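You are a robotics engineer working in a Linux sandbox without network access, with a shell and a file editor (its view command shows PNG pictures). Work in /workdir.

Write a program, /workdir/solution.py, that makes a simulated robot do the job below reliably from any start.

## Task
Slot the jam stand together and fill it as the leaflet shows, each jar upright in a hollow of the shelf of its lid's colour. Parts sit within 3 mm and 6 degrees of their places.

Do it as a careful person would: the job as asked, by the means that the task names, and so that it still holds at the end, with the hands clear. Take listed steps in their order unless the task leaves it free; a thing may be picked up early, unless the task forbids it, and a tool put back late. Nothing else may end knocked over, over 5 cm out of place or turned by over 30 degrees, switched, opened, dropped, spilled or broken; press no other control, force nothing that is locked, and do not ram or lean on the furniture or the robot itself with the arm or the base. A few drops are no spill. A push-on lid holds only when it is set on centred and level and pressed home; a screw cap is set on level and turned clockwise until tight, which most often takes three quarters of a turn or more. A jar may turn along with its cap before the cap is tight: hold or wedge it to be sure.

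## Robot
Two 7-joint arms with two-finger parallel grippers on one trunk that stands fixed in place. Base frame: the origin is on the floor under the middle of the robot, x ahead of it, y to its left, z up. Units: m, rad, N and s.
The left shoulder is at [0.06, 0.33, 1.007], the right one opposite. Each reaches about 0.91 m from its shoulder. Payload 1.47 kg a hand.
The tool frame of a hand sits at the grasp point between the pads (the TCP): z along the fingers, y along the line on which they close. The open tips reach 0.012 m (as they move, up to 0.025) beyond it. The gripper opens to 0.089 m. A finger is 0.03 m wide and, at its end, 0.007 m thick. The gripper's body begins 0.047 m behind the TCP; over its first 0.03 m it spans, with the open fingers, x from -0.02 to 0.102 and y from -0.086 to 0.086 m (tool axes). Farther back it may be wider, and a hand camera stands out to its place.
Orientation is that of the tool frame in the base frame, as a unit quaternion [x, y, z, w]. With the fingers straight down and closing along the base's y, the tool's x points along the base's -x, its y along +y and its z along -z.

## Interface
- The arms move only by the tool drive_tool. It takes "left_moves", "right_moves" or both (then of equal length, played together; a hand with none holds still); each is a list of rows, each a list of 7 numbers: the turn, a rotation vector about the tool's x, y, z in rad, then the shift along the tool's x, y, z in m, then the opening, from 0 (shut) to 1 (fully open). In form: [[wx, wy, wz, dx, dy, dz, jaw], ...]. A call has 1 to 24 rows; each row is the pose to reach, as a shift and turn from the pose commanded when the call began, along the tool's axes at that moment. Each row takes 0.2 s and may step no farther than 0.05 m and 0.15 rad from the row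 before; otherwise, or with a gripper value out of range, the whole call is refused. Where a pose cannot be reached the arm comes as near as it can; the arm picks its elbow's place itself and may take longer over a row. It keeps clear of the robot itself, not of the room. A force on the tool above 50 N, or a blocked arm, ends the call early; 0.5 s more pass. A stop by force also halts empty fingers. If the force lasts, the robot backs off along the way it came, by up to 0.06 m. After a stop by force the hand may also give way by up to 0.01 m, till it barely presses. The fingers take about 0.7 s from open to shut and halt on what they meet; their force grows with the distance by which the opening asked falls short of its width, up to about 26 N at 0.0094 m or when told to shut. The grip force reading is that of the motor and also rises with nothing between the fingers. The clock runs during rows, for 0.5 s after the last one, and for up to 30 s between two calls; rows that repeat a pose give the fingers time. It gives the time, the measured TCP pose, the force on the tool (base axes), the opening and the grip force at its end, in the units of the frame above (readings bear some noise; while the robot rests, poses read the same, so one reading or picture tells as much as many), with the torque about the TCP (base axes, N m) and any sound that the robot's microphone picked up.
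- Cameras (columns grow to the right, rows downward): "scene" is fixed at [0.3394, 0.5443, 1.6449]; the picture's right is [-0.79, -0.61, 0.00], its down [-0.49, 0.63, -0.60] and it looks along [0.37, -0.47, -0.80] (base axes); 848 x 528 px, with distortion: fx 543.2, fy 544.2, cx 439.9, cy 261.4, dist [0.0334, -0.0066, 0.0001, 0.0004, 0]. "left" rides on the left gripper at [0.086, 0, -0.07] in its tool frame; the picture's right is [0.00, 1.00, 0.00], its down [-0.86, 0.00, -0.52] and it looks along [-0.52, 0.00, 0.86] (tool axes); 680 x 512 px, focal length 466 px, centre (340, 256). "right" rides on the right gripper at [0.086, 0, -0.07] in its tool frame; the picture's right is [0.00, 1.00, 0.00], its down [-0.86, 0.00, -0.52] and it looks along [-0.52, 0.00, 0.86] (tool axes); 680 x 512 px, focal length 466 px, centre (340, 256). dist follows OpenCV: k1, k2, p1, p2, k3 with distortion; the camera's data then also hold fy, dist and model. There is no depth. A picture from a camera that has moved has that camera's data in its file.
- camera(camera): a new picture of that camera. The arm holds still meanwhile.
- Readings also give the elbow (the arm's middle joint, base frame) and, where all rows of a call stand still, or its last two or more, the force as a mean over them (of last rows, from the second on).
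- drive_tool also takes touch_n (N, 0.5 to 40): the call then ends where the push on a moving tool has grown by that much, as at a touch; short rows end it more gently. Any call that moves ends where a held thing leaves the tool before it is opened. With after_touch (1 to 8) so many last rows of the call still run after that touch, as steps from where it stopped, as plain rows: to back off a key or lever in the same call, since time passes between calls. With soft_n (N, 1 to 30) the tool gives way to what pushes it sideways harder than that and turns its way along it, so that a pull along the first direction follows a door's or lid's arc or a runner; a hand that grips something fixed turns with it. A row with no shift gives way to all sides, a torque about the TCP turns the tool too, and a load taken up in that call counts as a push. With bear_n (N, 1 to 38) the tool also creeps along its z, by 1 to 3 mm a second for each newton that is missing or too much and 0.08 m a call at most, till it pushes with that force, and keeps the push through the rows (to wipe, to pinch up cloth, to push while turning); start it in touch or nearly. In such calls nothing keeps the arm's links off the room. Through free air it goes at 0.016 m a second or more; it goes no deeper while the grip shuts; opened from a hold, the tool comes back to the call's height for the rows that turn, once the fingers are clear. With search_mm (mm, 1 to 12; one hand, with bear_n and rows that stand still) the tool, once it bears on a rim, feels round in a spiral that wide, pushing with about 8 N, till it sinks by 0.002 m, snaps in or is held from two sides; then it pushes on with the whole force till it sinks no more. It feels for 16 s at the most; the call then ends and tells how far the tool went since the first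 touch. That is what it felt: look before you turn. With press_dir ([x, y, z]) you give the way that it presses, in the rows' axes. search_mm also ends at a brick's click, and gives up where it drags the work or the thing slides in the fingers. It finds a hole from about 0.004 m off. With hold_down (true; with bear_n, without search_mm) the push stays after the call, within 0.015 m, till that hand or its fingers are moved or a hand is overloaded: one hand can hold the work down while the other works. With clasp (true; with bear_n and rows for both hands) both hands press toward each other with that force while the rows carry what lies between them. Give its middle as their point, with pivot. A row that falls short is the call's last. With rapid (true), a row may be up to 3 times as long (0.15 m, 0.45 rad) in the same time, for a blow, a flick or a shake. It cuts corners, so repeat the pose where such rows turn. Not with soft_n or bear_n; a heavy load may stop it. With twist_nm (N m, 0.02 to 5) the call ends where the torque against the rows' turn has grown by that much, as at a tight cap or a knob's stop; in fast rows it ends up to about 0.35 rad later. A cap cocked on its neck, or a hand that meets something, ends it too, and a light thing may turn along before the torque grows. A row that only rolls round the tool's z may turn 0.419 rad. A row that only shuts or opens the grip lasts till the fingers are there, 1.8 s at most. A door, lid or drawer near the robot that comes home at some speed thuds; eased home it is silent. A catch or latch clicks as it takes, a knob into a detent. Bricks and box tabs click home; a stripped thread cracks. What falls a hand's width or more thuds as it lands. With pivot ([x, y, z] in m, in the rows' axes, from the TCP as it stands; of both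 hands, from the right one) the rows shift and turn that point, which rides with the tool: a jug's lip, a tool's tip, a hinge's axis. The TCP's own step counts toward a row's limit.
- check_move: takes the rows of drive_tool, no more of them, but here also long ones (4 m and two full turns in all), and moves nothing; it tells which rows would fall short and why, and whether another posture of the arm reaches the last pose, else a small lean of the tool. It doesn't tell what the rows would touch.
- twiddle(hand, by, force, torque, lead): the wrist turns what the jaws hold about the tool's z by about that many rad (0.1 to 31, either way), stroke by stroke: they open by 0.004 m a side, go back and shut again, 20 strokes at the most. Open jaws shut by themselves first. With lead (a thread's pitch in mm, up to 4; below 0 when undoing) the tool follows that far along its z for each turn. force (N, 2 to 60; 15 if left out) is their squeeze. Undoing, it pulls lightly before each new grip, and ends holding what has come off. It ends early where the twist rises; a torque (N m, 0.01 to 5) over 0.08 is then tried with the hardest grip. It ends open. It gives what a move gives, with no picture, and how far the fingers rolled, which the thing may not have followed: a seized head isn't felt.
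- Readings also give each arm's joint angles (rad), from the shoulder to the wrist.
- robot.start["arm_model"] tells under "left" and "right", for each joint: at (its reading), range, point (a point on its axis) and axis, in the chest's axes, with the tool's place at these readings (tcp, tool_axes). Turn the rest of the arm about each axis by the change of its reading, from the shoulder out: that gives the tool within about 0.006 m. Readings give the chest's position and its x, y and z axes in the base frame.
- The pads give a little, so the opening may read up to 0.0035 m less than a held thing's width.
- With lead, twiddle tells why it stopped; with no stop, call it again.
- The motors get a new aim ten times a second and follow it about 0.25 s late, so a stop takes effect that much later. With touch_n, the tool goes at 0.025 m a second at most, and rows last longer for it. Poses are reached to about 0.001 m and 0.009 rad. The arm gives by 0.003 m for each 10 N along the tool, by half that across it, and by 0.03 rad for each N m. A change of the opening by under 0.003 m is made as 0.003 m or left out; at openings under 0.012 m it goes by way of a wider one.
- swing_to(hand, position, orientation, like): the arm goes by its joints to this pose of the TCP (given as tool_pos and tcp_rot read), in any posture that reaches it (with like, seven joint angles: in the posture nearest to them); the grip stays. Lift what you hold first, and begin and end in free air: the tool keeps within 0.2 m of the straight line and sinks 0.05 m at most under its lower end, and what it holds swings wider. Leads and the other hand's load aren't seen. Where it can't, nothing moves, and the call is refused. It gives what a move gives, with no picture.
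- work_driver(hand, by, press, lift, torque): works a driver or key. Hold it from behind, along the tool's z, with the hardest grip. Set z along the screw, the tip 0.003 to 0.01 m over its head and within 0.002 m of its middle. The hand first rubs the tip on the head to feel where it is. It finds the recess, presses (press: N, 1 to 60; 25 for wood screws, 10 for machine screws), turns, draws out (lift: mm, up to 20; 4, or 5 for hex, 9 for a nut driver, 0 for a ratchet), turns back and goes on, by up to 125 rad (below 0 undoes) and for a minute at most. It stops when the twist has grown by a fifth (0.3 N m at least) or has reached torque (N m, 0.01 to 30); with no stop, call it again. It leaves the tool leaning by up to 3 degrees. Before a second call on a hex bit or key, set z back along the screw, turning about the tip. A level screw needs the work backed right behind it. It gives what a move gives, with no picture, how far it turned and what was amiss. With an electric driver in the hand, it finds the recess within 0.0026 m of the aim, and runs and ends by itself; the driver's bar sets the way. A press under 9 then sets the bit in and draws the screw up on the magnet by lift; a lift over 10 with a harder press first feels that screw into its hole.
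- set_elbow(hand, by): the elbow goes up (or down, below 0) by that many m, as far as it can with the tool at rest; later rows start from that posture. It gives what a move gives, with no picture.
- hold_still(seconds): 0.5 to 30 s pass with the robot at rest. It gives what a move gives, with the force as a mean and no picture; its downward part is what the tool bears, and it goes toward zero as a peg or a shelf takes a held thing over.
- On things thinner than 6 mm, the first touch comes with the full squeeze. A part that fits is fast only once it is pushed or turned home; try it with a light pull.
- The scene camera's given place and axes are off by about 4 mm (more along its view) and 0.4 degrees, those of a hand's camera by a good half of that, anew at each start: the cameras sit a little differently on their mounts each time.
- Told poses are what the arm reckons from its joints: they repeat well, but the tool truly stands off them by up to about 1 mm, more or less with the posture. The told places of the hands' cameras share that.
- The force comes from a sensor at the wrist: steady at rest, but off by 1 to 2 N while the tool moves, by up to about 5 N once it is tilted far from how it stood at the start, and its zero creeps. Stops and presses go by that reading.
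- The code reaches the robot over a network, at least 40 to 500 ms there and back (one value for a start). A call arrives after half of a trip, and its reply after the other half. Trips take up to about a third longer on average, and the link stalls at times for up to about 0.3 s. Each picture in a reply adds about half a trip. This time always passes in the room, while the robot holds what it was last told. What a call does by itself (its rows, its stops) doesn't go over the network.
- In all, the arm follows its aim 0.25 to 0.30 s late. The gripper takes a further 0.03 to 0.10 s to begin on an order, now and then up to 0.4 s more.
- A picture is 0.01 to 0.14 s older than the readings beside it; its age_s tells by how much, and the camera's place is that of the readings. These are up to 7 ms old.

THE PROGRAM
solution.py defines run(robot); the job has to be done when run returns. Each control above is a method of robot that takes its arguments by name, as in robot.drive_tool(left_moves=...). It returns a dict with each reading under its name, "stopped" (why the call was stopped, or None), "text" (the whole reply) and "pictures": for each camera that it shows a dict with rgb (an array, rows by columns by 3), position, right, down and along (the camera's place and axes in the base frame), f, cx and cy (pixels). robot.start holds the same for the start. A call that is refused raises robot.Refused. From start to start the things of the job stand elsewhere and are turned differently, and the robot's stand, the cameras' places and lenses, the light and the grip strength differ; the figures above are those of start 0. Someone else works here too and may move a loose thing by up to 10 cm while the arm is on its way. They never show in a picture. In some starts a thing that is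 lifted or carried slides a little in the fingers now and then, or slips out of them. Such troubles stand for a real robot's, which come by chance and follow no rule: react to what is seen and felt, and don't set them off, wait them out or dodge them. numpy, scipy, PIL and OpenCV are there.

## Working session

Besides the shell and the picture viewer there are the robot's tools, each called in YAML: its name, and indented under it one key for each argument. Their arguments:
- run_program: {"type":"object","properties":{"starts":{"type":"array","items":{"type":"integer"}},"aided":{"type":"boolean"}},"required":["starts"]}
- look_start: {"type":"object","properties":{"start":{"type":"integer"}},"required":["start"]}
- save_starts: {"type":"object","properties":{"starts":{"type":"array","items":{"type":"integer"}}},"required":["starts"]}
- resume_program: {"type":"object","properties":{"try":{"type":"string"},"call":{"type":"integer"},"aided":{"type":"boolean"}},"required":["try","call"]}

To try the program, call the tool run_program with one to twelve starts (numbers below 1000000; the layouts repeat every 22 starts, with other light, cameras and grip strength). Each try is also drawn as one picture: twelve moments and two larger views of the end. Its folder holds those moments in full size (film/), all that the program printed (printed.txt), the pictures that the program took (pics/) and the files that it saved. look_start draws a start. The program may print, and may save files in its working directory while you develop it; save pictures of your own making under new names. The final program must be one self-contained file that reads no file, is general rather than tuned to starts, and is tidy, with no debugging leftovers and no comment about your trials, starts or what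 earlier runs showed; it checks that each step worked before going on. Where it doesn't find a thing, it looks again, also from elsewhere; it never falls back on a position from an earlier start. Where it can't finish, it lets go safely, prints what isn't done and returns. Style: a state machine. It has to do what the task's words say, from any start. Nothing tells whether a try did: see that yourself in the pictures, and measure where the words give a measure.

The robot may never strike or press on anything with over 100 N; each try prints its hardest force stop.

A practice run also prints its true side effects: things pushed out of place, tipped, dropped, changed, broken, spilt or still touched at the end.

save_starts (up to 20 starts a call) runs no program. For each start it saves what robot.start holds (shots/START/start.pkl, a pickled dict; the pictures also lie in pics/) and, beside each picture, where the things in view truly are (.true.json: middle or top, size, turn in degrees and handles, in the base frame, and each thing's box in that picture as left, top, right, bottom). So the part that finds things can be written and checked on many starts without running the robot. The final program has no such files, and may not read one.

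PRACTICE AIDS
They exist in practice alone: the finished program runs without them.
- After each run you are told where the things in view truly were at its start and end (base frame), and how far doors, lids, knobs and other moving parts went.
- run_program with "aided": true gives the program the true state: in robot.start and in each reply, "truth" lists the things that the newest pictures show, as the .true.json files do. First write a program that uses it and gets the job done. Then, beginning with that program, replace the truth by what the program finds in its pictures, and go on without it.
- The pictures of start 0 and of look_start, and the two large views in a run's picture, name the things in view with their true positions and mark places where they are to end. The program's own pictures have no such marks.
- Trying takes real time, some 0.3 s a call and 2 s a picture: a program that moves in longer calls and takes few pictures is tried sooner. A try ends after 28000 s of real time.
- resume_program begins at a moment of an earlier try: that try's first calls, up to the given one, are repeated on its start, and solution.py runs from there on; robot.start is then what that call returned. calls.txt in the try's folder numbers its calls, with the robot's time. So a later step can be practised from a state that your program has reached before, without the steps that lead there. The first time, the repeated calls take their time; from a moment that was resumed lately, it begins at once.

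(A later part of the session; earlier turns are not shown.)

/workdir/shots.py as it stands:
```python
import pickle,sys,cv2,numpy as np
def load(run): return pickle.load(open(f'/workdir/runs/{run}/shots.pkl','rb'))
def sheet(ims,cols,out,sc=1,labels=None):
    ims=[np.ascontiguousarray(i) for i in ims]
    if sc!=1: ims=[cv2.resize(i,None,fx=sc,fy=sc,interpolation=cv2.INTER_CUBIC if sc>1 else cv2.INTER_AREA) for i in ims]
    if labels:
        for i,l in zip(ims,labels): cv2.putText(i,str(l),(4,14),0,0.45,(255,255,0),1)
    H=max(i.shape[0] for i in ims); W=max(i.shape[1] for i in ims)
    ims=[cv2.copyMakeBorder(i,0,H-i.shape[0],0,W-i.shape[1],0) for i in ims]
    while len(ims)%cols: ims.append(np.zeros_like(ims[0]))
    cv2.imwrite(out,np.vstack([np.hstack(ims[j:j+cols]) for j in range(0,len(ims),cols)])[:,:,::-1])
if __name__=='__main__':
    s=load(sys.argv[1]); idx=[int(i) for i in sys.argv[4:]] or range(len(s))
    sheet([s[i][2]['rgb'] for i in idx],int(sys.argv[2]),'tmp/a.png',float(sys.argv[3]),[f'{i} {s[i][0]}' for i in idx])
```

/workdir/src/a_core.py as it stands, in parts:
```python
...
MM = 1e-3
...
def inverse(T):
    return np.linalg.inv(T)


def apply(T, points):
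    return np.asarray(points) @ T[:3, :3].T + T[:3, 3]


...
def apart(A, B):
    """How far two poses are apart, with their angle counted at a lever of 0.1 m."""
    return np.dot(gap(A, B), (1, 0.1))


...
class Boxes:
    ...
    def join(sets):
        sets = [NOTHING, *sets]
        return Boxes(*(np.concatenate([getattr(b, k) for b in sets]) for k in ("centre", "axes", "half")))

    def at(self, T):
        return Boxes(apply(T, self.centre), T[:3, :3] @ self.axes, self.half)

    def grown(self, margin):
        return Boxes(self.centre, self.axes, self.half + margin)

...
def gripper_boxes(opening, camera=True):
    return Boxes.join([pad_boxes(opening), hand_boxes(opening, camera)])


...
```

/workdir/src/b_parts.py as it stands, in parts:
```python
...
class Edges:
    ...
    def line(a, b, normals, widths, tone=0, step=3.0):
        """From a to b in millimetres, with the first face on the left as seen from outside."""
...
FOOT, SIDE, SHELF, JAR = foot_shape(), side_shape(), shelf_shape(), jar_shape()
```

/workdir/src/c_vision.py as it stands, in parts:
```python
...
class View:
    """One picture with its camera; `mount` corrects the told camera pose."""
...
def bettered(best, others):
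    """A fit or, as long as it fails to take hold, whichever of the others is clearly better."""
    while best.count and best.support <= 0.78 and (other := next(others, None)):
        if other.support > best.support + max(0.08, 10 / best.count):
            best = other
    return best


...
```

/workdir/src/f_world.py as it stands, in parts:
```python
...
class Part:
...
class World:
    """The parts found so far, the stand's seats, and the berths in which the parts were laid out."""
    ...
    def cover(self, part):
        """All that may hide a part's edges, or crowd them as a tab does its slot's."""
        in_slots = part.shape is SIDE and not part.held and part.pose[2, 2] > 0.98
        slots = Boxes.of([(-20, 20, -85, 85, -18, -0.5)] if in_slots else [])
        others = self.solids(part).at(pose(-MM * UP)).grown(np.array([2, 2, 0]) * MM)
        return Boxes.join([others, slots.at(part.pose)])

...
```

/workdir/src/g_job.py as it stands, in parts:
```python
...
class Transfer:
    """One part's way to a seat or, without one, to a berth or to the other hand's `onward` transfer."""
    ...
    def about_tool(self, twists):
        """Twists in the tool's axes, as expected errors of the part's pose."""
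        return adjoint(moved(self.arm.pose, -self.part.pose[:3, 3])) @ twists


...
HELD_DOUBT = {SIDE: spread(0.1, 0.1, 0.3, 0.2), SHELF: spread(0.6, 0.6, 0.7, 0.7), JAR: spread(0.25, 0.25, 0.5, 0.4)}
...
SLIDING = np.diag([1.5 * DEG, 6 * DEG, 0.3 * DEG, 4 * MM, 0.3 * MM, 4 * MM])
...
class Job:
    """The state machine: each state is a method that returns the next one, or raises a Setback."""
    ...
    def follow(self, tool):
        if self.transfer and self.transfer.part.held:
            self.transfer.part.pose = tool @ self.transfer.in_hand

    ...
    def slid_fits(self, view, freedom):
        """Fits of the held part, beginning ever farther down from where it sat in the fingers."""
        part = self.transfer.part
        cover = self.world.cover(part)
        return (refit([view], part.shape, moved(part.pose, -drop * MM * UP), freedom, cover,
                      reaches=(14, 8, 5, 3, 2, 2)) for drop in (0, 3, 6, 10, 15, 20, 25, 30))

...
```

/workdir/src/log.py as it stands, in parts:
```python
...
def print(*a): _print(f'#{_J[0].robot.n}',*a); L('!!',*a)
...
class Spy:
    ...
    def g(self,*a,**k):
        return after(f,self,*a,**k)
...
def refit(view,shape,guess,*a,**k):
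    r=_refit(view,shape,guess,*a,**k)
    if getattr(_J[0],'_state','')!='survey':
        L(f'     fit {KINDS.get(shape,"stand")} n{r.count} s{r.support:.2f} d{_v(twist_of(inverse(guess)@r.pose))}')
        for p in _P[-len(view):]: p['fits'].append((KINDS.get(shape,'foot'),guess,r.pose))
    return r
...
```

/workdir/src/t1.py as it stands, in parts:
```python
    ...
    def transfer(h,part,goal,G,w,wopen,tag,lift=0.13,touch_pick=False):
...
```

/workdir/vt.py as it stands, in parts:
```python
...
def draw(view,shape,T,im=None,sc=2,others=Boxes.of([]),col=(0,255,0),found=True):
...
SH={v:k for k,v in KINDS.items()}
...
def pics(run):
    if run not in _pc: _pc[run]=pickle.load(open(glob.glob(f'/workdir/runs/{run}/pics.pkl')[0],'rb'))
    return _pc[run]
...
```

```bash
cd /workdir && cat src/f_world.py src/e_arm.py; nproc; free -g
```

```text
# ---------------------------------------------------------------- what is known of the table

TABLE_Z = 0.75
TABLE = Boxes.of([(100, 1500, -1200, 1200, 700, TABLE_Z / MM)])
WORK_AREA = np.array([(0.22, -0.8), (1.0, 0.65)])
KINDS = {FOOT: "foot", SIDE: "side", SHELF: "shelf", JAR: "jar"}
KIT = [(FOOT, None), *((SHELF, colour) for colour in STEP_Y), *2 * [(SIDE, None)],
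       *3 * [(JAR, colour) for colour in STEP_Y]]
REST_HEIGHT = {FOOT: 20 * MM, SIDE: 18 * MM, SHELF: 23 * MM, JAR: 47 * MM}
SURE = {FOOT: 0.72, SIDE: 0.68, SHELF: 0.68, JAR: 0.58}
PROOF = {FOOT: 60, SIDE: 65, SHELF: 75, JAR: 40}
LABEL_PROOF = 30
DEPTH = {SIDE: TAB * MM, SHELF: (STEM + CROWN) * MM, JAR: HOLLOW_DEPTH * MM}
FACES = {FOOT: [], SIDE: [(0, 90, 0), (0, -90, 0), (0, 0, 0)], SHELF: [(0, 0, 0), (180, 0, 0), (90, 0, 0)],
         JAR: [(0, 0, 0), (180, 0, 0), (90, 0, 0)]}
LOOSE_DOUBT = {FOOT: spread(0.05, 0.2, 1.5, 0.3), SIDE: spread(0.7, 0.3, 0.7, 0.7),
               SHELF: spread(0.5, 0.5, 1.5, 1), JAR: spread(0.5, 0.1, 1.5, 1)}
POSTURE_DOUBT = spread(0.1, 0.2, 2, 0.7)
SWAY = np.diag([0.02 * DEG, 0.5 * DEG, 0.2 * DEG, 0.7 * MM, 0.5 * MM, 0.03 * MM])
HUES = {"red": 4, "orange": 43, "purple": 255}


@dataclass(eq=False)
class Part:
    shape: Shape
    colour: str
    pose: np.ndarray
    held: bool = False

    def __str__(self):
        return " ".join(filter(None, (self.colour, KINDS[self.shape])))


@dataclass(eq=False)
class Seat:
    """A place in the stand, in the foot's frame."""
    shape: Shape
    colour: str
    place: np.ndarray
    part: Part = None


def leaflet_seats():
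    """The stand's places in the order of the leaflet."""
    seats = [Seat(SIDE, None, level(x * MM, 0, 0)) for x in (-SLOT_X, SLOT_X)]
    tops = {colour: level(0, y * MM, (STEP_Z[colour] + SHELF_THICKNESS) * MM) for colour, y in STEP_Y.items()}
    seats += [Seat(SHELF, colour, top) for colour, top in tops.items()]
    seats += [Seat(JAR, colour, top @ level(x * MM, 0, (JAR_HEIGHT - HOLLOW_DEPTH) * MM))
              for colour, top in tops.items() for x in HOLLOW_X]
    return seats


def tint(views, T, ring, z=0, share=1.0):
    """Median colour of the share of some points that is nearest to each camera, or None where they are hidden."""
    points, colours = apply(T, np.c_[ring, np.full(len(ring), z)] * MM), []
    for view in views:
        distance = np.linalg.norm(points - view.eye, axis=1)
        at = view.project(points[view.shows(points) & (distance <= np.quantile(distance, share))]).round().astype(int)
        colours += list(view.rgb[at[:, 1], at[:, 0]])
    return np.median(colours, axis=0) if len(colours) > 5 else None


def shows_label(shape, T):
    return shape is JAR and T[2, 2] > 0.8


def colour_of(views, shape, T):
    """The colour of a shelf or of a jar's lid, or None if it has none of the kit's or lacks its white label."""
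    rgb = None
    if shape is SHELF:
        rgb = tint(views, T, np.vstack([polygon(x, 0, 24, 16) for x in HOLLOW_X]))
    elif shows_label(shape, T):
        rgb, label = tint(views, T, polygon(0, 0, 16.8, 40)), tint(views, T, polygon(0, 0, 12.5, 40))
        if rgb is None or label is None or label.min() < 1.15 * rgb.min():
            return None
    elif shape is JAR:
        rgb = tint(views, T, polygon(0, 0, 19, 40), -5, 0.25)
    if rgb is None:
        return None
    hue, saturation, _ = cv2.cvtColor(np.float32([[rgb]]), cv2.COLOR_RGB2HSV)[0, 0]
    colour = min(HUES, key=lambda name: abs(wrap((hue - HUES[name]) * DEG)))
    return colour if saturation > 0.15 and abs(wrap((hue - HUES[colour]) * DEG)) < 40 * DEG else None


def resting(shape, T=np.eye(4)):
    """T, set level at the height at which the shape is laid out."""
    return level(*T[:2, 3], TABLE_Z + REST_HEIGHT[shape], yaw_of(T))


def laid(shape, face, slope=(0, 0)):
    """A shape on one of its faces, with its middle over the origin and its lowest point level with that."""
    axes = turn((*slope, 0)) @ turn(np.array(face) * DEG)
    points = shape.edges.point @ axes.T
    low, high = points.min(0), points.max(0)
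    return pose((*-(low + high)[:2] / 2, -low[2]), axes)


def fallen(shape, face, tilt):
    """Attitudes of a shape that has come down on a face, on top of anything, tilted any way."""
    heights = TABLE_Z + np.arange(0, 0.08 if tilt and shape is not JAR else 0.135, 0.018 if tilt else 0.011)
    return [moved(laid(shape, face, slope), height * UP)
            for slope in polygon(0, 0, tilt, 12 if tilt else 1) for height in heights]


def yaws_of(shape, face=(0, 0, 0)):
    return np.arange(0, 360, 3 if shape is not JAR else 15 if face[0] % 180 else 360) * DEG


def nearest_way(shape, T, like):
    """T, turned to that one of the shape's equal ways round which is nearest to `like`."""
    step = 2 * np.pi / SYMMETRY[shape] if shape is not JAR else 1e-6
    return T @ level(0, 0, 0, step * np.round(yaw_of(inverse(T) @ like) / step))


def around(place, reach):
    return np.array([place[:2] - reach, place[:2] + reach])


class World:
    """The parts found so far, the stand's seats, and the berths in which the parts were laid out."""

    def __init__(self):
        self.parts, self.berths, self.lost = [], [], []
        self.seats = leaflet_seats()

    @property
    def foot(self):
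        return next((part for part in self.parts if part.shape is FOOT), None)

    def stand(self):
        return [self.foot] + [seat.part for seat in self.seats if seat.part]

    def complete(self):
        return all(seat.part for seat in self.seats)

    def missing(self):
        return Counter(KIT) - Counter((part.shape, part.colour) for part in self.parts)

    def lacks(self, shape):
        return any(wanted is shape for wanted, _ in self.missing())

    def forget(self, part):
        self.parts = [other for other in self.parts if other is not part]
        self.lost.append(part)
        self.fill_seats()

    # -- what is in the way

    def solids(self, *but):
        return Boxes.join([TABLE] + [part.shape.boxes.at(part.pose) for part in self.parts if part not in but])

    def outward(self):
        """Level axes along the foot's edges, with x leading away from the robot."""
        return turn(wrap(4 * yaw_of(self.foot.pose)) / 4 * UP) if self.foot else np.eye(3)

    def backdrop(self):
        """The room beyond the foot that is left to the leaning leaflet."""
        if not self.foot:
            return NOTHING
        beyond = pose((*self.foot.pose[:2, 3], TABLE_Z), self.outward()) @ pose((0.13, 0, 0), turn((0, 35 * DEG, 0)))
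        return Boxes.of([(0, 250, -350, 350, 0, 330)]).at(beyond)

    def cover(self, part):
        """All that may hide a part's edges, or crowd them as a tab does its slot's."""
        in_slots = part.shape is SIDE and not part.held and part.pose[2, 2] > 0.98
        slots = Boxes.of([(-20, 20, -85, 85, -18, -0.5)] if in_slots else [])
        others = self.solids(part).at(pose(-MM * UP)).grown(np.array([2, 2, 0]) * MM)
        return Boxes.join([others, slots.at(part.pose)])

    def model(self, first, *others):
        """The shape that parts make together, in the frame of the first, and all that may hide it."""
        if not others:
            return first.shape, self.cover(first)
        placed = [(part.shape, inverse(first.pose) @ part.pose) for part in (first, *others)]
        edges = Edges.join(shape.edges.at(T) for shape, T in placed)
        tabs = Boxes.join(shape.boxes.at(T).grown(3 * MM) for shape, T in placed if shape in (SIDE, JAR))
        filled = (edges.tone < 0) & tabs.contain(edges.point)
        return (Shape(edges.only(~filled), Boxes.join(shape.boxes.at(T) for shape, T in placed)),
                self.solids(first, *others))

    # -- finding and measuring

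    def discover(self, views, shape, guesses, doubt, reaches=(6, 4, 3, 2)):
        """Add the missing parts of a shape that the pictures show near a guess, in a seat or where they were."""
        guesses = guesses + [self.goal(seat) for seat in self.seats if seat.shape is shape and self.is_ready(seat)]
        guesses += [part.pose for part in self.lost if part.shape is shape]

        def fitted(T):
            return fit(views, shape, T, doubt, self.cover(Part(shape, None, T)), reaches)

        fits = [seen for seen in map(fitted, guesses) if seen.support > 0.55]
        fits += [fitted(seen.pose @ SHELF_UNDERSIDE) for seen in fits if shape is SHELF]
        for seen in sorted(fits, key=lambda seen: -seen.proof):
            colour = colour_of(views, shape, seen.pose)
            free = shape.boxes.at(seen.pose).clearance(self.solids(shape is SIDE and self.foot)) > -6 * MM
            proof = seen.proof + LABEL_PROOF * shows_label(shape, seen.pose)
            if seen.support > SURE[shape] and proof > PROOF[shape] and free and (shape, colour) in self.missing():
                self.parts.append(Part(shape, colour, seen.pose))

    def discover_resting(self, views, area, shapes=KINDS, doubt=spread(0.3, 2, 4, 0.5)):
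        for shape in filter(self.lacks, shapes):
            maps = EdgeMaps(views, area, 2 * MM, 0.16, NOTHING)
            self.discover(views, shape, search(maps, shape, [resting(shape)], yaws_of(shape), 24), doubt)

    def discover_anyhow(self, views, area):
        for shape in filter(self.lacks, KINDS):
            fine = EdgeMaps(views, area, 2 * MM, 0.05 if shape is JAR else 0.16, NOTHING)
            guesses = search(fine, shape, [resting(shape)], yaws_of(shape), 24)
            maps = fine if shape is JAR else EdgeMaps(views, area, 4 * MM, 0.16, NOTHING)
            for face, tilt in itertools.product(FACES[shape], np.array([0, 10, 20, 32, 45]) * DEG):
                guesses += search(maps, shape, fallen(shape, face, tilt), yaws_of(shape, face), 16)
            self.discover(views, shape, guesses, spread(5, 3, 4, 8), (12, 12, 8, 8, 6, 4, 3, 2))

    def firmness(self, view, parts):
        shape, cover = self.model(*parts)
        return firmness(view, shape, parts[0].pose, cover)

    def measure(self, views, part, doubt, **options):
        """Refine a part's pose where the pictures show it there; returns the fit."""
        seen = refit(views, part.shape, part.pose, doubt, self.cover(part), **options)
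        if seen.support > SURE[part.shape]:
            part.pose = seen.pose
        return seen

    def sees(self, view, part, doubt, **options):
        return self.measure([view], part, doubt, **options).support > SURE[part.shape]

    def find_stand(self, view):
        """The fit of all that is built so far, where it stood or where it has been moved to."""
        shape, cover = self.model(*self.stand())
        doubt = spread(0.05, 1, 3, 0.4)
        seen = refit([view], shape, resting(FOOT, self.foot.pose), doubt, cover)
        if seen.evidence > 0.6 or not seen.count:
            return seen
        maps = EdgeMaps([view], around(self.foot.pose[:3, 3], 0.14), 2 * MM, 0.16, cover)
        places = search(maps, shape, [resting(FOOT)], yaw_of(self.foot.pose) + np.arange(-60, 61, 2) * DEG, 6)
        fits = [fit([view], shape, T, doubt, cover) for T in places]
        return max([seen] + [f for f in fits if f.evidence > 0.7 and f.count > 100], key=lambda f: f.evidence)

    def locate_stand(self, views):
        """Take the stand to where the pictures show it on average, and make them agree; False if unseen."""
        found = {view: seen.pose for view, seen in zip(views, map(self.find_stand, views)) if seen.evidence > 0.6}
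        if found:
            was = self.foot.pose
            now = was @ from_twist(np.mean([twist_of(inverse(was) @ T) for T in found.values()], 0))
            for part in self.stand():
                part.pose = now @ inverse(was) @ part.pose
            for view, T in found.items():
                view.told = now @ inverse(T) @ view.told
        return bool(found)

    def align(self, view, parts, doubt, **options):
        """Correct a view's camera pose by the parts that it shows; False if it doesn't show them."""
        shape, cover = self.model(*parts)
        T = parts[0].pose
        seen = refit([view], shape, T, adjoint(pose(view.eye - T[:3, 3])) @ doubt, cover, **options)
        if seen.evidence > 0.55:
            view.told = T @ inverse(seen.pose) @ view.told
        return seen.evidence > 0.55

    def register(self, views):
        """Take out the arm's errors, which differ by millimetres from one posture to the next."""
        of_stand = [view for view in views if self.foot and self.firmness(view, self.stand()) > 40]
        self.locate_stand(of_stand)
        for view in views:
            if view not in of_stand and self.parts and self.firmness(view, self.parts) > 100:
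                self.align(view, self.parts, POSTURE_DOUBT)

    def measure_foot(self, views):
        """Measure the foot on its own, as the stand on it may sway by several millimetres."""
        fits = [fit(views, FOOT, self.foot.pose @ level(x * MM, 0, 0), LOOSE_DOUBT[FOOT], self.cover(self.foot))
                for x in (0, -4, 4, -8, 8)]
        seen = max(fits, key=lambda seen: seen.support)
        if seen.evidence > 0.6:
            self.foot.pose = seen.pose

    def measure_side(self, views, side):
        """Measure a side that is half hidden, beginning from its slots in the foot and the top shelf."""
        seat = next(seat for seat in self.seats if seat.part is side)
        shelf = next(part for part in self.stand() if part.shape is SHELF)
        sway, _, height = apply(inverse(self.foot.pose), shelf.pose[:3, 3])
        side.pose = self.foot.pose @ seat.place @ pose(axes=turn((0, sway / height, 0)))
        self.measure(views, side, adjoint(pose(axes=side.pose[:3, :3])) @ SWAY, starts=0, reaches=(4, 3, 2, 2))

    def review(self, views, place):
        """Measure each part near a place that the pictures should show, and forget those that are gone."""
        near = [part for part in self.parts if np.linalg.norm(part.pose[:2, 3] - place[:2]) < 0.2]
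        shown = [part for part in near if sum(self.firmness(view, [part]) for view in views) > 20]
        loaded = [bearer.part for seat in self.seats if seat.part for bearer in self.bearers(seat)]
        support = {}
        for aligned in (False, True) if shown else ():
            for view in views if aligned else []:
                self.align(view, shown, spread(0.1, 0.1, 0.4, 0.3), starts=0, reaches=(3, 2, 2))
            for part in sorted(shown, key=lambda part: (part.shape is SIDE, -part.pose[2, 3])):
                if part.shape is FOOT:
                    self.measure_foot(views)
                elif part.shape is SIDE and part in loaded:
                    self.measure_side(views, part)
                else:
                    support[part] = self.measure(views, part, LOOSE_DOUBT[part.shape], starts=6).support
        for part in support:
            if support[part] < 0.5 and part not in loaded:
                self.forget(part)

    # -- the stand

    def bearers(self, seat):
        """The seats whose parts carry this one's."""
        below = {SIDE: None, SHELF: (SIDE, None), JAR: (SHELF, seat.colour)}[seat.shape]
        return [other for other in self.seats if (other.shape, other.colour) == below]

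    def goal(self, seat):
        """Where a seat's part has to go in, as the parts that carry it stand."""
        bearers = self.bearers(seat)
        if seat.shape is SIDE:
            return self.foot.pose @ seat.place
        if seat.shape is JAR:
            shelf = nearest_way(SHELF, bearers[0].part.pose, self.foot.pose)
            return shelf @ inverse(bearers[0].place) @ seat.place
        a, b = (apply(side.part.pose, seat.place[:3, 3]) for side in bearers)
        return level(*(a + b)[:2] / 2, (self.foot.pose @ seat.place)[2, 3], np.arctan2(*(b - a)[1::-1]))

    def is_ready(self, seat):
        return self.foot and all(bearer.part for bearer in self.bearers(seat))

    def sits_in(self, part, seat):
        """Whether all of a part has entered a seat, if not yet gone home; the stand may sway."""
        if (part.shape, part.colour) != (seat.shape, seat.colour) or not self.is_ready(seat):
            return False
        place = self.goal(seat) if seat.shape is JAR else self.foot.pose @ seat.place
        points = part.shape.edges.point
        off = abs(apply(inverse(nearest_way(part.shape, place, part.pose)) @ part.pose, points) - points).max(0)
        return (off < (14 * MM, 6 * MM, DEPTH[part.shape] - 2 * MM)).all()

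    def fill_seats(self):
        for seat in self.seats:
            seat.part = next((part for part in self.parts if self.sits_in(part, seat)), None)

    def next_step(self):
        """The empty seats of the leaflet's first unfinished step, and the loose parts for them."""
        empty = [seat for seat in self.seats if seat.part is None]
        loose = [part for part in self.parts if part not in self.stand()]
        return [[thing for thing in things if (thing.shape, thing.colour) == (empty[0].shape, empty[0].colour)]
                for things in (empty, loose)]

    def faults(self):
        """(distance, seat, push) for each push that the sides, or the shelves on them, need to stand true.

        A sway of the whole stand is taken out at the top shelf.
        """
        filled = [seat for seat in self.seats if seat.part and seat.shape is not JAR]
        for seat in filter(lambda seat: seat.shape is filled[-1].shape, filled):
            true = inverse(seat.part.pose) @ nearest_way(seat.shape, self.foot.pose @ seat.place, seat.part.pose)
            for push in PUSHES[seat.shape]:
                distance = (apply(true, push.spot) - push.spot) @ push.way
                if distance > push.slack and (push.way[2] or seat.colour in (None, "purple")):
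                    yield distance, seat, push


# ---------------------------------------------------------------- one arm

SQUEEZE = 10 * MM
OUTWARD_GIVE = 0.38


class Setback(Exception):
    """A step has not worked out."""


class FellShort(Setback):
    """The arm has not reached a pose in the posture that it came in."""


def require(condition, trouble):
    if not condition:
        raise Setback(trouble)


class Arm:
    """Drives one arm and keeps its readings; `aim` is the pose last commanded, `grip` the width of its load."""

    def __init__(self, robot, hand):
        self.robot, self.hand = robot, hand
        self.kinematics = Kinematics(robot.start["arm_model"][hand], np.array(robot.start["chest position"]))
        side = np.sign(self.kinematics.shoulder[1])
        self.rest = pose((0.33, 0.58 * side, 1.15), hand_down(0.7 * side))
        self.mount, self.calibrated = np.eye(4), False
        self.note(robot.start)
        self.aim, self.opening, self.grip = self.pose, FULL_OPENING, None
        self.first_view = View(robot.start["pictures"][hand])
        self.camera_place = inverse(self.pose) @ self.first_view.told

    def note(self, reply):
        place, quaternion, self.width, self.joints, self.elbow = (
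            reply[f"{self.hand}_{name}"] for name in ("tool_pos", "tcp_rot", "gripper_width", "joint angles", "elbow"))
        self.pose = pose(place, Rotation.from_quat(quaternion).as_matrix())

    def boxes(self):
        """The room that the gripper and the forearm take up."""
        wrist = apply(self.pose, (0, 0, -WRIST_TO_TCP[2]))
        return Boxes.join([gripper_boxes(self.width).grown(3 * MM).at(self.pose), rod(np.array(self.elbow), wrist, 0.07)])

    def holding(self):
        return self.grip is not None and abs(self.width - self.grip) < 4 * MM

    def drive(self, waypoints, pace=0.04, **touch):
        """Move through the poses; False if a touch that was asked for has ended the move."""
        path = []
        for A, B in zip([self.aim, *waypoints], waypoints):
            distance, angle = gap(A, B)
            count = int(max(distance / pace, angle / 0.14)) + 1
            path += [blend(A, B, (k + 1) / count) for k in range(count)]
        for first in range(0, len(path), 24):
            leg = path[first:first + 24]
            rows = [[*twist_of(inverse(self.aim) @ T).tolist(), self.opening / FULL_OPENING] for T in leg]
            try:
                reply = self.robot.drive_tool(**{f"{self.hand}_moves": rows}, **touch)
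            except self.robot.Refused as refusal:
                raise Setback(f"the move was refused: {refusal}") from refusal
            self.note(reply)
            passed = (blend(A, B, k / 50) for A, B in zip([self.aim, *leg], leg) for k in range(51))
            self.aim = min(passed, key=self.distance) if reply["stopped"] else leg[-1]
            if self.distance(self.aim) > 8 * MM:
                self.aim = self.pose
                if not reply["stopped"]:
                    raise FellShort("the arm fell short")
            require(self.grip is None or self.holding(), "the part left the fingers")
            if reply["stopped"]:
                require(touch, "the move was stopped")
                return False
        return True

    def distance(self, T):
        return apart(T, self.pose)

    def shift(self, vector, **options):
        return self.drive([moved(self.aim, vector)], **options)

    def push(self, vector, force):
        """Move by the vector with at most that force, making up for what the arm gives."""
        way, goal = vector / np.linalg.norm(vector), self.aim[:3, 3] + vector
        for _ in range(3):
            short = (goal - self.pose[:3, 3]) @ way
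            if short < 0.6 * MM or not self.shift(short * way, pace=3 * MM, touch_n=force):
                return

    def bear_down(self, home, force):
        """Go down to a pose and on till the force is there; as the arm gives outward under it, the aim draws in."""
        way = apply(level(0, 0, 0, self.kinematics.bearing(home[:3, 3])), (-OUTWARD_GIVE, 0, -1))
        self.drive([home, moved(home, (10 + 1.2 * force) * MM * way)], pace=3 * MM, touch_n=force)

    def rise(self, height):
        """Go up by that much, or as far as the arm can."""
        steps = np.linspace(0, height, 2 + int(height / 0.03))[1:] if height > 0 else []
        with contextlib.suppress(Setback):
            self.drive([self.kinematics.within_reach(moved(self.aim, step * UP)) for step in steps])

    def close_on(self, grasp):
        """Shut the fingers; where they don't find the grasp's width, open them again and return False."""
        self.set_opening(max(grasp.width - SQUEEZE, 0.0))
        self.grip = grasp.width
        if not self.holding():
            self.set_opening(grasp.opening)
        return self.holding()

    def set_opening(self, opening):
        self.opening, self.grip = opening, None
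        self.drive([self.aim, self.aim])

    def swing(self, T, joints):
        """Go by the joints to a pose that is given in absolute terms; False if the robot refuses."""
        try:
            self.note(self.robot.swing_to(hand=self.hand, position=T[:3, 3].tolist(), like=list(map(float, joints)),
                                          orientation=Rotation.from_matrix(T[:3, :3]).as_quat().tolist()))
        except self.robot.Refused:
            return False
        self.aim = T if self.distance(T) < 8 * MM else self.pose
        return True

    def is_high(self):
        return self.pose[2, 3] > SWING_HEIGHT - 0.04

    def heave(self):
        """Lift the hand by the shoulder alone, as the arm can in any posture."""
        ways = [[self.kinematics.tool_at(self.joints + way * angle * np.eye(7)[1]) for angle in np.arange(0, 0.6, 0.03)]
                for way in (-1, 1)]
        rising = max(ways, key=lambda poses: poses[1][2, 3])
        self.drive(list(itertools.takewhile(lambda T: T[2, 3] < SWING_HEIGHT + 0.01, rising)))

    def high_above(self, goal):
        return self.kinematics.within_reach(moved(goal, max(SWING_HEIGHT - goal[2, 3], 0) * UP))

    def swing_over(self, goal):
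        """Rise and go by the joints to a high goal, or to high above a low one, in the posture that suits it."""
        above = self.high_above(goal)
        posture = self.kinematics.best(goal) or self.kinematics.best(above)
        self.rise(SWING_HEIGHT - self.aim[2, 3])
        if not self.is_high():
            self.heave()
        return posture and self.is_high() and self.swing(above, posture[1])

    def turn_over(self, goal):
        """Swing over; where the robot refuses, go there in rows that turn the joints evenly."""
        if not self.swing_over(goal):
            posture = self.kinematics.best(self.high_above(goal))
            require(posture, "the place is out of reach")
            self.drive([self.high_above(self.kinematics.tool_at(joints))
                        for joints in np.linspace(self.joints, posture[1], 20)])

    def settle(self):
        """Command the aim anew, so that no error of relative moves remains."""
        self.swing(self.aim, self.joints)

    def twisted(self):
        posture = self.kinematics.best(self.aim)
        return posture is None or abs(posture[1] - self.joints).max() > 1.6

    def outlook(self, tool, picture=None):
        """The camera's view from a tool pose; without a picture it only tells what would show."""
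        view = copy.copy(self.first_view) if picture is None else View(picture)
        if picture is None:
            view.told = tool @ self.camera_place
        view.mount, view.screens = self.mount, gripper_boxes(self.width, camera=False).grown(2 * MM).at(tool)
        return view

    def look(self):
        return self.outlook(self.pose, self.robot.camera(camera=self.hand)["pictures"][self.hand])
2
               total        used        free      shared  buff/cache   available
Mem:               3           0           3           0           0           3
Swap:              0           0           0
```

```bash
cd /workdir && cat src/b_parts.py && sed -n 1,130p src/d_plan.py
```

```text
# ---------------------------------------------------------------- the kit's shapes

@dataclass
class Edges:
    """Points on edges, each with its direction, its two faces' normals and widths, and a tone.

    The tone is +1 where the first face is the brighter one, -1 where it is the darker, else 0.
    """
    point: np.ndarray
    along: np.ndarray
    normals: np.ndarray
    widths: np.ndarray
    tone: np.ndarray

    @staticmethod
    def line(a, b, normals, widths, tone=0, step=3.0):
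        """From a to b in millimetres, with the first face on the left as seen from outside."""
        a, b = np.array(a, float), np.array(b, float)
        length = np.linalg.norm(b - a)
        n = max(1, int(length / step))
        points = a + np.outer((np.arange(n) + 0.5) / n, b - a)
        return Edges(points * MM, np.tile((b - a) / length, (n, 1)), np.tile(np.array(normals, float), (n, 1, 1)),
                     np.tile(np.array(widths) * MM, (n, 1)), np.full(n, tone))

    @staticmethod
    def join(sets):
        return Edges(*map(np.concatenate, zip(*(vars(edges).values() for edges in sets))))

    def only(self, keep):
        return Edges(*(value[keep] for value in vars(self).values()))

    def at(self, T):
        R = T[:3, :3]
        return Edges(apply(T, self.point), self.along @ R.T, self.normals @ R.T, self.widths, self.tone)


def rectangle(x, y, width, depth, cut=0.0):
    """Corners, anticlockwise; `cut` bevels them."""
    a, b = width / 2, depth / 2
    half = [(a, cut - b), (a, b - cut), (a - cut, b), (cut - a, b)] if cut else [(a, -b), (a, b)]
    return np.vstack([half, -np.array(half)]) + (x, y)


def polygon(x, y, radius, sides):
    angles = np.arange(sides) * 2 * np.pi / sides
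    return np.c_[x + radius * np.cos(angles), y + radius * np.sin(angles)]


def marking(corners, tone, step=3.0):
    """Outline of a hole (tone -1) or a label (tone +1) in a top face at z = 0."""
    return Edges.join(Edges.line((*a, 0), (*b, 0), (UP, UP), (1e3, 1e3), tone, step)
                      for a, b in zip(corners, np.roll(corners, -1, 0)))


def prism(corners, z0, z1, step=3.0, rounded=False):
    """Outer edges of an extruded outline; with `rounded`, all but those of its bevelled corners."""
    run = np.roll(corners, -1, 0) - corners
    length = np.linalg.norm(run, axis=1)
    wall = np.c_[run[:, 1], -run[:, 0], 0 * length] / length[:, None]
    lines = []
    for k, a in enumerate(corners):
        b = a + run[k]
        if not rounded or length[k] > 20:
            lines += [Edges.line((*a, z1), (*b, z1), (UP, wall[k]), (50, z1 - z0), 0, step),
                      Edges.line((*b, z0), (*a, z0), (-UP, wall[k]), (50, z1 - z0), 0, step)]
        if not rounded and np.cross(wall[k - 1], wall[k])[2] > 0:
            lines.append(Edges.line((*a, z0), (*a, z1), wall[[k - 1, k]], length[[k - 1, k]], 0, step / 2))
    return Edges.join(lines)


def loft(rings):
    """Outline of a softly edged body through rings (corners, z) from the bottom up; it has no creases."""
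    rings = np.array([np.c_[corners, np.full(len(corners), z)] for corners, z in rings])
    run = np.roll(rings, -1, 1) - rings
    walls = np.cross(run[1:], np.diff(rings, axis=0))
    cap = np.broadcast_to(UP, rings[:1].shape)
    faces = np.concatenate([-cap, walls / np.linalg.norm(walls, axis=2, keepdims=True), cap])
    return Edges.join(Edges.line(rings[i, k], rings[i, k] + run[i, k], faces[[i + 1, i], k], (0.01, 0.01))
                      for i, k in np.ndindex(rings.shape[:2]))


@dataclass(eq=False)
class Shape:
    edges: Edges
    boxes: Boxes
    convex: bool = False
    glossy: bool = False    # a wall that shows as a narrow strip mirrors what lies behind it


SLOT_X = 96
STEP_Y = {"purple": 61, "orange": 0, "red": -61}
STEP_Z = {"purple": 92.3, "orange": 64.3, "red": 36.3}
HOLLOW_X = (-58, 0, 58)
TAB, STEM, CROWN = 12, 10.7, 2.5
SHELF_THICKNESS, HOLLOW_DEPTH, JAR_HEIGHT = 10, 6, 42
SHELF_UNDERSIDE = pose(-SHELF_THICKNESS * MM * UP, turn((np.pi, 0, 0)))


def foot_shape():
    """Origin in the middle of the top face, y toward the back."""
    slots = [marking(rectangle(x, y, 10.4, depth), -1)
             for x in (-SLOT_X, SLOT_X) for y, depth in ((45, 61.4), (-60, 31.4))]
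    body = prism(rectangle(0, 0, 230, 210, 8), -17.5, 0, step=6, rounded=True)
    return Shape(Edges.join([body, *slots, marking(rectangle(0, -94.2, 100.4, 16.2), 1, 4)]),
                 Boxes.of([(-115, 115, -105, 105, -20, 0)]))


def side_shape():
    """Origin in the middle of the body's lower edge, y toward the high end."""
    outline, spans, tabs = [(-91.3, 0)], [], []
    for a, b in ((-75, -45), (15, 75)):
        outline += [(a, 0), (a, -TAB), (b, -TAB), (b, 0)]
        spans.append((-4.5, 4.5, a, b, -TAB, 1))
    outline.append((91.3, 0))
    for y, z in zip(STEP_Y.values(), STEP_Z.values()):
        outline += [(outline[-1][0], z), (y - 30.3, z)]
        spans += [(-4.5, 4.5, y - 30.5, 91.5, 0, z), (-4.5, 4.5, y - 11, y + 11, z - 1, z + STEM)]
        stem = rectangle(0, y, 9, 22)
        corners = prism(stem, z, z + STEM)
        crown = loft([(stem, z), (stem, z + STEM), (rectangle(0, y, 6.6, 19.6), z + STEM + CROWN)])
        tabs += [corners.only(corners.along[:, 2] > 0.9), crown.only(crown.point[:, 2] > (z + 1) * MM)]
    body = prism(np.array(outline), -4.5, 4.5).at(pose(axes=np.roll(np.eye(3), 1, 0)))
    under_tab = (body.normals[..., 2].max(1) > 0.9) & (abs((body.point[:, 1] / MM + 30.5) % 61 - 30.5) < 11.5)
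    return Shape(Edges.join([body.only(~under_tab), *tabs]), Boxes.of(spans))


def shelf_shape():
    """Origin in the middle of the top face, x along its length."""
    holes = [marking(rectangle(x, 0, 10.4, 23.4), -1) for x in (-SLOT_X, SLOT_X)]
    holes += [slot.at(SHELF_UNDERSIDE) for slot in holes]
    holes += [marking(polygon(x, 0, 20, 16), -1, 2.5) for x in HOLLOW_X]
    body = prism(rectangle(0, 0, 220, 58, 4), -SHELF_THICKNESS, 0, step=4, rounded=True)
    spans = [(-90.8, 90.8, -29, 29), (-110, -101.2, -29, 29), (101.2, 110, -29, 29),
             (-110, 110, -29, -11.7), (-110, 110, 11.7, 29)]
    return Shape(Edges.join([body, *holes]), Boxes.of([(*span, -SHELF_THICKNESS, 0) for span in spans]), glossy=True)


def jar_shape():
    """Origin in the middle of the lid."""
    profiles = ((19, -10), (18.7, -1.2), (17.5, 0)), ((17, -JAR_HEIGHT), (18.85, -39), (18.85, -20))
    lid, glass = (loft([(polygon(0, 0, radius, 48), z) for radius, z in profile]) for profile in profiles)
    skirt = lid.point[:, 2] < -9 * MM
    lid.normals[skirt, 1], lid.widths[skirt] = lid.normals[skirt, 0], 1.0
    flanks = Edges.join(prism(polygon(0, 0, 18.85, 48), *span, step=5) for span in ((-39, -16), (-10, -1)))
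    flanks = replace(flanks, widths=flanks.widths / 100).only(flanks.along[:, 2] > 0.9)
    edges = [lid, glass.only(glass.point[:, 2] < -30 * MM), flanks, marking(polygon(0, 0, 15.1, 48), 1)]
    return Shape(Edges.join(edges), cylinder(19, -JAR_HEIGHT, 0), convex=True)


FOOT, SIDE, SHELF, JAR = foot_shape(), side_shape(), shelf_shape(), jar_shape()


# ---------------------------------------------------------------- grasps

@dataclass(eq=False)
class Grasp:
    tool: np.ndarray        # the TCP in the part's frame
    opening: float          # to come down and to let go
    width: float            # what the shut gripper should read
    cost: float
    in_hollow: bool = False


def waterline(depth, lean):
    """How far ahead of its lowest corner, and how far behind it, a dipped pad passes through a top face."""
    return min(30 * np.cos(lean), depth / max(np.tan(lean), 1e-3)), depth * np.tan(lean)


def dipped(x, y, depth, width, heading, lean):
    """The TCP at which the pads dip `depth` under a top face, evenly about x, y (millimetres)."""
    axes, way = hand_down(heading, lean), np.copysign(1, lean)
    ahead, behind = waterline(depth, abs(lean))
    corner = apply(level(x, y, -depth, heading), (way * (behind - ahead) / 2, 0, 0)) * MM
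    return pose(corner + axes @ (way * 15 * MM, 0, -tip_reach(width * MM)), axes)


def side_grasps():
    """Across the thickness, best deep down and near the middle; else by the ends of the middle tab."""
    for way, lean, y, depth in itertools.product((-1, 1), (0, 15, 30, 45, 60), (-60, -25, 8, 35, 60), (20, 30, 40)):
        axes = hand_down(way * np.pi / 2, lean * DEG)
        z = max(z for colour, z in STEP_Z.items() if y > STEP_Y[colour] - 31) - depth
        tool = pose(np.array([0, y, z + 8]) * MM - (tip_reach(9 * MM) - 8 * MM) * axes[:, 2], axes)
        if z > 15 and hand_boxes(20 * MM).at(tool).clearance(SIDE.boxes) > 5 * MM:
            cost = ((y - 10) / 60) ** 2 + ((lean - 20) / 60) ** 2 + (40 - depth) / 60 + 0.1 * (way > 0)
            yield Grasp(tool, 20 * MM, 9 * MM, cost)
    for heading, lean in itertools.product((0, np.pi), np.array([15, 30, 45]) * DEG):
        axes = hand_down(heading, lean)
        tips = (STEP_Z["orange"] + 1.2 + 4.5 * np.tan(lean)) * MM * UP
        yield Grasp(pose(tips - tip_reach(22 * MM) * axes[:, 2], axes), 30 * MM, 22 * MM, 0.8 + lean ** 2)


def fallen_side_grasps():
    """From either face: by the top step, aslant so that it can be stood up, or from edge to edge."""
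    for way in (-1, 1):
        face = pose((way * 4.5 * MM, 0, 0), np.array([(0, 0, 1), (0, -way, 0), (way, 0, 0)]).T)
        for heading, lean in ((np.pi, 60), (np.pi, 45), (np.pi, 30), (np.pi, 15), (0, -25), (0, -15)):
            tool = face @ dipped(82 if lean != 60 else 84, -way * 61, 7, 61, heading, lean * DEG)
            yield Grasp(tool, 69 * MM, 61 * MM, 1.5 + ((45 - abs(lean)) / 40) ** 2)
        for heading, lean in itertools.product((-np.pi / 2, np.pi / 2), np.array([0, 20, 40]) * DEG):
            for z, y, width, cost in ((40, 0, 80, 1.0), (32.5, -28, 65, 1.3), (20, -61, 64, 2.0)):
                tool = face @ dipped(z, -way * y, 7, width, heading, lean)
                if pad_boxes((width + 8) * MM).at(tool).clearance(SIDE.boxes) > MM:
                    yield Grasp(tool, (width + 8) * MM, width * MM, cost + lean ** 2)


def shelf_grasps():
    """Across the width; else by the wall in front of a hollow, or, least firmly, from one hollow to another."""
    for heading, lean in itertools.product((0, np.pi), np.array([0, 20, 30, 42, 55]) * DEG):
        for x in (-58, -29, 0, 29, 58):
            yield Grasp(dipped(x, 0, 8.5, 58, heading, lean), 70 * MM, 58 * MM, (x / 70) ** 2 + 0.5 * lean ** 2)
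        wall = 10 if lean else 16
        pinches = [(x, wall / 2 - 29, wall, heading, 0.3 + 1.2 * lean + (x / 40) ** 2) for x in HOLLOW_X]
        spans = [(0, 79, 3 + lean)] if lean else [(-29, 31.5, 0.6), (29, 31.5, 0.6)]
        pinches += [(x, 0, width, heading + np.pi / 2, cost) for x, width, cost in spans]
        for x, y, width, way, cost in pinches:
            yield Grasp(dipped(x, y, 5.2, width, way, lean), min(width + 12, 86) * MM, width * MM, cost, True)


def fallen_shelf_grasps():
    """Across the width from underneath, across the thickness from a long edge, or from corner to corner."""
    ways = [(180, 5, 8.5, 58, 0), (-90, 29, 20, 10, 0.5), *((roll, -3, 8.5, 58, 3) for roll in (-20, 20, 160, 200))]
    for roll, top, depth, width, cost in ways:
        face = pose(-SHELF_THICKNESS / 2 * MM * UP, turn((roll * DEG, 0, 0))) @ pose(top * MM * UP)
        for x, heading, lean in itertools.product((-70, -30, 30, 70), (0, np.pi), np.array([0, 25, 45]) * DEG):
            yield Grasp(face @ dipped(x, 0, depth, width, heading, lean), (width + 12) * MM, width * MM,
                        cost + (x / 70) ** 2 + 0.5 * lean ** 2)


def round_jar(depth, lean, beyond):
    """The TCP with the tips that far beyond the point of a jar's axis at a depth (millimetres, degrees)."""
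    axes = hand_down(0, lean * DEG)
    return pose(-depth * MM * UP - (tip_reach(38 * MM) - beyond * MM) * axes[:, 2], axes)


def jar_grasps():
    """By the lid; a fallen jar from any side by the lid, the middle or the glass, or from end to end."""
    for lean in (10, 20, 30, 40, 50):
        yield Grasp(round_jar(12, lean, 12), 47 * MM, 37.5 * MM, ((lean - 20) / 50) ** 2)
    for depth, lean in itertools.product((6, 20, 33), range(-160, 181, 20)):
        if 8 < depth + 6 * np.cos(lean * DEG) < 30 or 60 < abs(lean) < 120:
            yield Grasp(round_jar(depth, lean, 6), 47 * MM, 37.5 * MM, 2)
    for roll in (-np.pi / 2, np.pi / 2):
        yield Grasp(round_jar(JAR_HEIGHT / 2, 90, 4) @ level(0, 0, 0, roll), 51 * MM, JAR_HEIGHT * MM, 2.5)


GRASPS = {SIDE: [*side_grasps(), *fallen_side_grasps()], SHELF: [*shelf_grasps(), *fallen_shelf_grasps()],
          JAR: list(jar_grasps())}
SYMMETRY = {FOOT: 1, SIDE: 1, SHELF: 2, JAR: 24}


@dataclass(eq=False)
class Push:
    """A way to move one spot of a seated part with the shut fingers; all in the part's frame."""
    spot: np.ndarray
    way: np.ndarray
    tools: list             # TCP poses that stand off by PUSH_GAP
    slack: float            # how far off the spot may be left


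PUSH_GAP = 3 * MM


def pushes(tops, sunk, half_length):
    """Down on the top spots, and sideways level with the first; at the ends or in the hollows (millimetres)."""
    def tools(x, y, z, depth, headings):
        return [level(0, 0, z * MM) @ dipped(x, y, depth, 0, heading * DEG, lean * DEG)
                for heading in headings for lean in (0, 20, 40)]

    off = PUSH_GAP / MM
    for x, y, z in tops:
        down = tools(x, y, z + sunk + off, sunk, range(0, 360, 45))
        down += tools(np.copysign(half_length, x), y, z + 0.5 + off, 0.5, (-90, 90)) if x else []
        yield Push(np.array([x, y, z]) * MM, -UP, down, 1.2 * MM)
    _, y, z = tops[0]
    for way in (-1, 1):
        sideways = tools(-way * (half_length + 7 + off), y, z, 5.5, (-90, 90))
        sideways += [dipped(x + way * (18.7 - off - sum(waterline(4.5, lean)) / 2), y, 4.5, 0, np.pi * (way > 0), lean)
                     for x, _, _ in tops for lean in (20 * DEG, 35 * DEG) if x]
        yield Push(np.array([0, y, z]) * MM, np.array([way, 0, 0]), sideways, 1.5 * MM)
```

```bash
cd /workdir && cat > tmp/hs0.py <<'E'
# collect all side carries: grasp pic + later pics
exec(open('/workdir/vt.py').read())
out=[]
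for f in sorted(glob.glob('runs/0[1-4]*/pics.pkl')):
    run=f.split('/')[1]
    if run[:3] in('011','012','013','014','016','017','020','023','024','029','030','031','040','041'): continue
    try: P=pickle.load(open(f,'rb'))
    except Exception as e: print(run,e); continue
    cur=None
    for i,p in enumerate(P):
        held=[q for q in p['parts'] if q[3]]
        if p['state']=='grasp': g=(i,p); cur=None
        if p['state']=='hand_over': g=None; cur=None
        if held and held[0][0]=='side' and p['state'] in('carry','seat'):
            if cur is None: cur=dict(run=run,grasp=g,pics=[]); out.append(cur)
            cur['pics'].append((i,p))
for k in range(0,len(out),40): pickle.dump(out[k:k+40],open(f'tmp/hs_{k//40}.pkl','wb'))
print(len(out))
E
python3 tmp/hs0.py; ls -la tmp/hs_*
```

```text
175
-rw-r--r-- 1 agent agent 9455972 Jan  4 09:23 tmp/hs_0.pkl
-rw-r--r-- 1 agent agent 9575643 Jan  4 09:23 tmp/hs_1.pkl
-rw-r--r-- 1 agent agent 9303875 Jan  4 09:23 tmp/hs_2.pkl
-rw-r--r-- 1 agent agent 9524704 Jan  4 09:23 tmp/hs_3.pkl
-rw-r--r-- 1 agent agent 4032077 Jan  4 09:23 tmp/hs_4.pkl
```

```bash
cd /workdir && cat > tmp/hs1.py <<'E'
exec(open('/workdir/vt.py').read())
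def mk(P):
    p=dict(P['pic']); p['rgb']=cv2.imdecode(p['rgb'],1)
    v=View(p,P['mount'],gripper_boxes(P['width'],camera=False).grown(2*MM).at(P['tool']))
    W=World(); W.parts=[Part(SH[k],c,T,h) for k,c,T,h in P['parts']]
    return v,W
C=[c for k in range(5) for c in pickle.load(open(f'tmp/hs_{k}.pkl','rb'))]
class A: pass
if __name__=='__main__':
  for n,c in enumerate(C):
    ih=None; line=[]
    for i,P in c['pics'][:2]:
        v,W=mk(P); part=[q for q in W.parts if q.held][0]
        if ih is None: ih=inverse(P['tool'])@part.pose; g=inverse(ih)
        j=Job.__new__(Job); j.world=W; a=A(); a.pose=P['tool']; j.transfer=Transfer(0,part,None,a,None,None,None,in_hand=ih)
        j.follow(a.pose)
        s0=refit([v],SIDE,part.pose,HELD_DOUBT[SIDE],W.cover(part))
        s1=bettered(s0,j.slid_fits(v,j.transfer.about_tool(SLIDING)))
        d=apart(part.pose,s1.pose); bad=s1.support<=.55 or d>=2.5*MM
        line.append(f'{i}: n{s0.count} s{s0.support:.2f}/{s1.support:.2f} d{d*1e3:.1f}'+(' ALARM' if bad else ''))
        if bad: break
        ih=inverse(a.pose)@s1.pose
    if bad or any(float(l.split(' s')[1][:4])<.7 for l in line): print(n,c['run'],'at',g[:3,3]*1e3,'lean %.0f'%np.degrees(np.arccos(-g[2,2])),'camy %.0f'%(apply(g,(0.086,0,-0.07))[1]*1e3),' | '.join(line))
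E
time python3 tmp/hs1.py
```

```text
17 018_start0 at [  0.75 -74.35  32.94] lean 60 camy -92 19: n91 s0.65/0.94 d1.9 | 20: n92 s0.95/0.95 d0.2
19 018_start1 at [ 0.13 26.55 74.19] lean 30 camy 66 13: n50 s0.56/0.88 d5.2 ALARM
24 018_start13 at [ 0.7   3.61 48.19] lean 15 camy 69 19: n39 s0.91/0.91 d0.5 | 20: n39 s0.69/0.69 d0.4
41 025_start25 at [ 0.06 26.99 74.47] lean 30 camy 67 13: n50 s0.45/0.76 d8.6 ALARM
59 026_start33 at [ 0.39 27.03 74.83] lean 30 camy 66 13: n49 s0.49/0.85 d19.1 ALARM
64 026_start36 at [-0.17  3.35 47.77] lean 15 camy 68 19: n37 s0.68/0.68 d0.5 | 20: n37 s0.73/0.73 d0.6
79 027_start42 at [-0.24 27.05 74.85] lean 30 camy 67 13: n50 s0.53/0.90 d3.3 ALARM
85 027_start47 at [ 0.91 26.78 74.66] lean 30 camy 66 13: n50 s0.46/0.83 d15.3 ALARM
86 027_start47 at [ 0.82  4.24 48.72] lean 15 camy 69 22: n40 s0.69/0.69 d0.5 | 23: n46 s0.73/0.73 d0.5
106 028_start67 at [ 0.97 26.72 74.18] lean 30 camy 66 13: n51 s0.43/0.72 d10.9 ALARM
117 032_start72 at [ 0.58  4.18 48.66] lean 15 camy 69 19: n39 s0.64/0.64 d0.5 | 20: n39 s0.72/0.72 d0.5
128 032_start78 at [ 0.29 26.55 74.16] lean 30 camy 66 13: n52 s0.63/0.91 d6.9 ALARM
131 032_start79 at [ 1.77 -0.14 46.49] lean 30 camy 39 24: n54 s0.58/0.91 d4.9 ALARM
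134 032_start81 at [ 0.48 30.95 76.05] lean 15 camy 96 16: n58 s0.73/0.95 d7.0 ALARM
147 036_start86 at [-0.09  3.52 48.46] lean 15 camy 69 19: n39 s0.57/0.91 d5.8 ALARM
152 036_start93 at [12.98 -0.33 89.64] lean 30 camy -1 13: n216 s0.62/0.88 d3.7 ALARM
158 036_start99 at [ 0.57 26.85 74.74] lean 30 camy 66 13: n50 s0.50/0.92 d8.9 ALARM
159 036_start99 at [ 0.3   3.94 48.31] lean 15 camy 69 19: n37 s0.62/0.90 d6.7 ALARM
162 042_start132 at [-22.45  60.88  86.04] lean 45 camy 60 15: n141 s0.84/0.84 d0.7 | 16: n144 s0.28/0.89 d8.7 ALARM
163 042_start132 at [ 0.11  7.48 59.26] lean 0 camy 94 28: n38 s0.62/0.94 d8.0 ALARM
real	1m21.439s
user	1m21.027s
sys	0m0.379s
```

```bash
cd /workdir && cat > tmp/hs2.py <<'E'
__name__='x'; exec(open('/workdir/tmp/hs1.py').read())
ims=[];lab=[]
for n in map(int,sys.argv[1:]):
    c=C[n]; i,P=c['pics'][0]; v,W=mk(P); part=[q for q in W.parts if q.held][0]; ih=inverse(P['tool'])@part.pose
    for i,P in [c['grasp'],c['pics'][0]]:
        v,W=mk(P); ims.append(draw(v,SIDE,P['tool']@ih,None,0.7)); lab.append(f"{n} {c['run']}:{i}")
sheet(ims,4,'/workdir/tmp/a.png',1,lab)
E
python3 tmp/hs2.py 19 59 131 134 147 152
```

```text
Traceback (most recent call last):
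  File "/workdir/tmp/hs2.py", line 1, in <module>
    __name__='x'; exec(open('/workdir/tmp/hs1.py').read())
                  ~~~~^^^^^^^^^^^^^^^^^^^^^^^^^^^^^^^^^^^^
  File "<string>", line 1, in <module>
  File "<string>", line 4, in <module>
  File "<string>", line 5, in <module>
AttributeError: 'NoneType' object has no attribute '__dict__'. Did you mean: '__dir__'?
```

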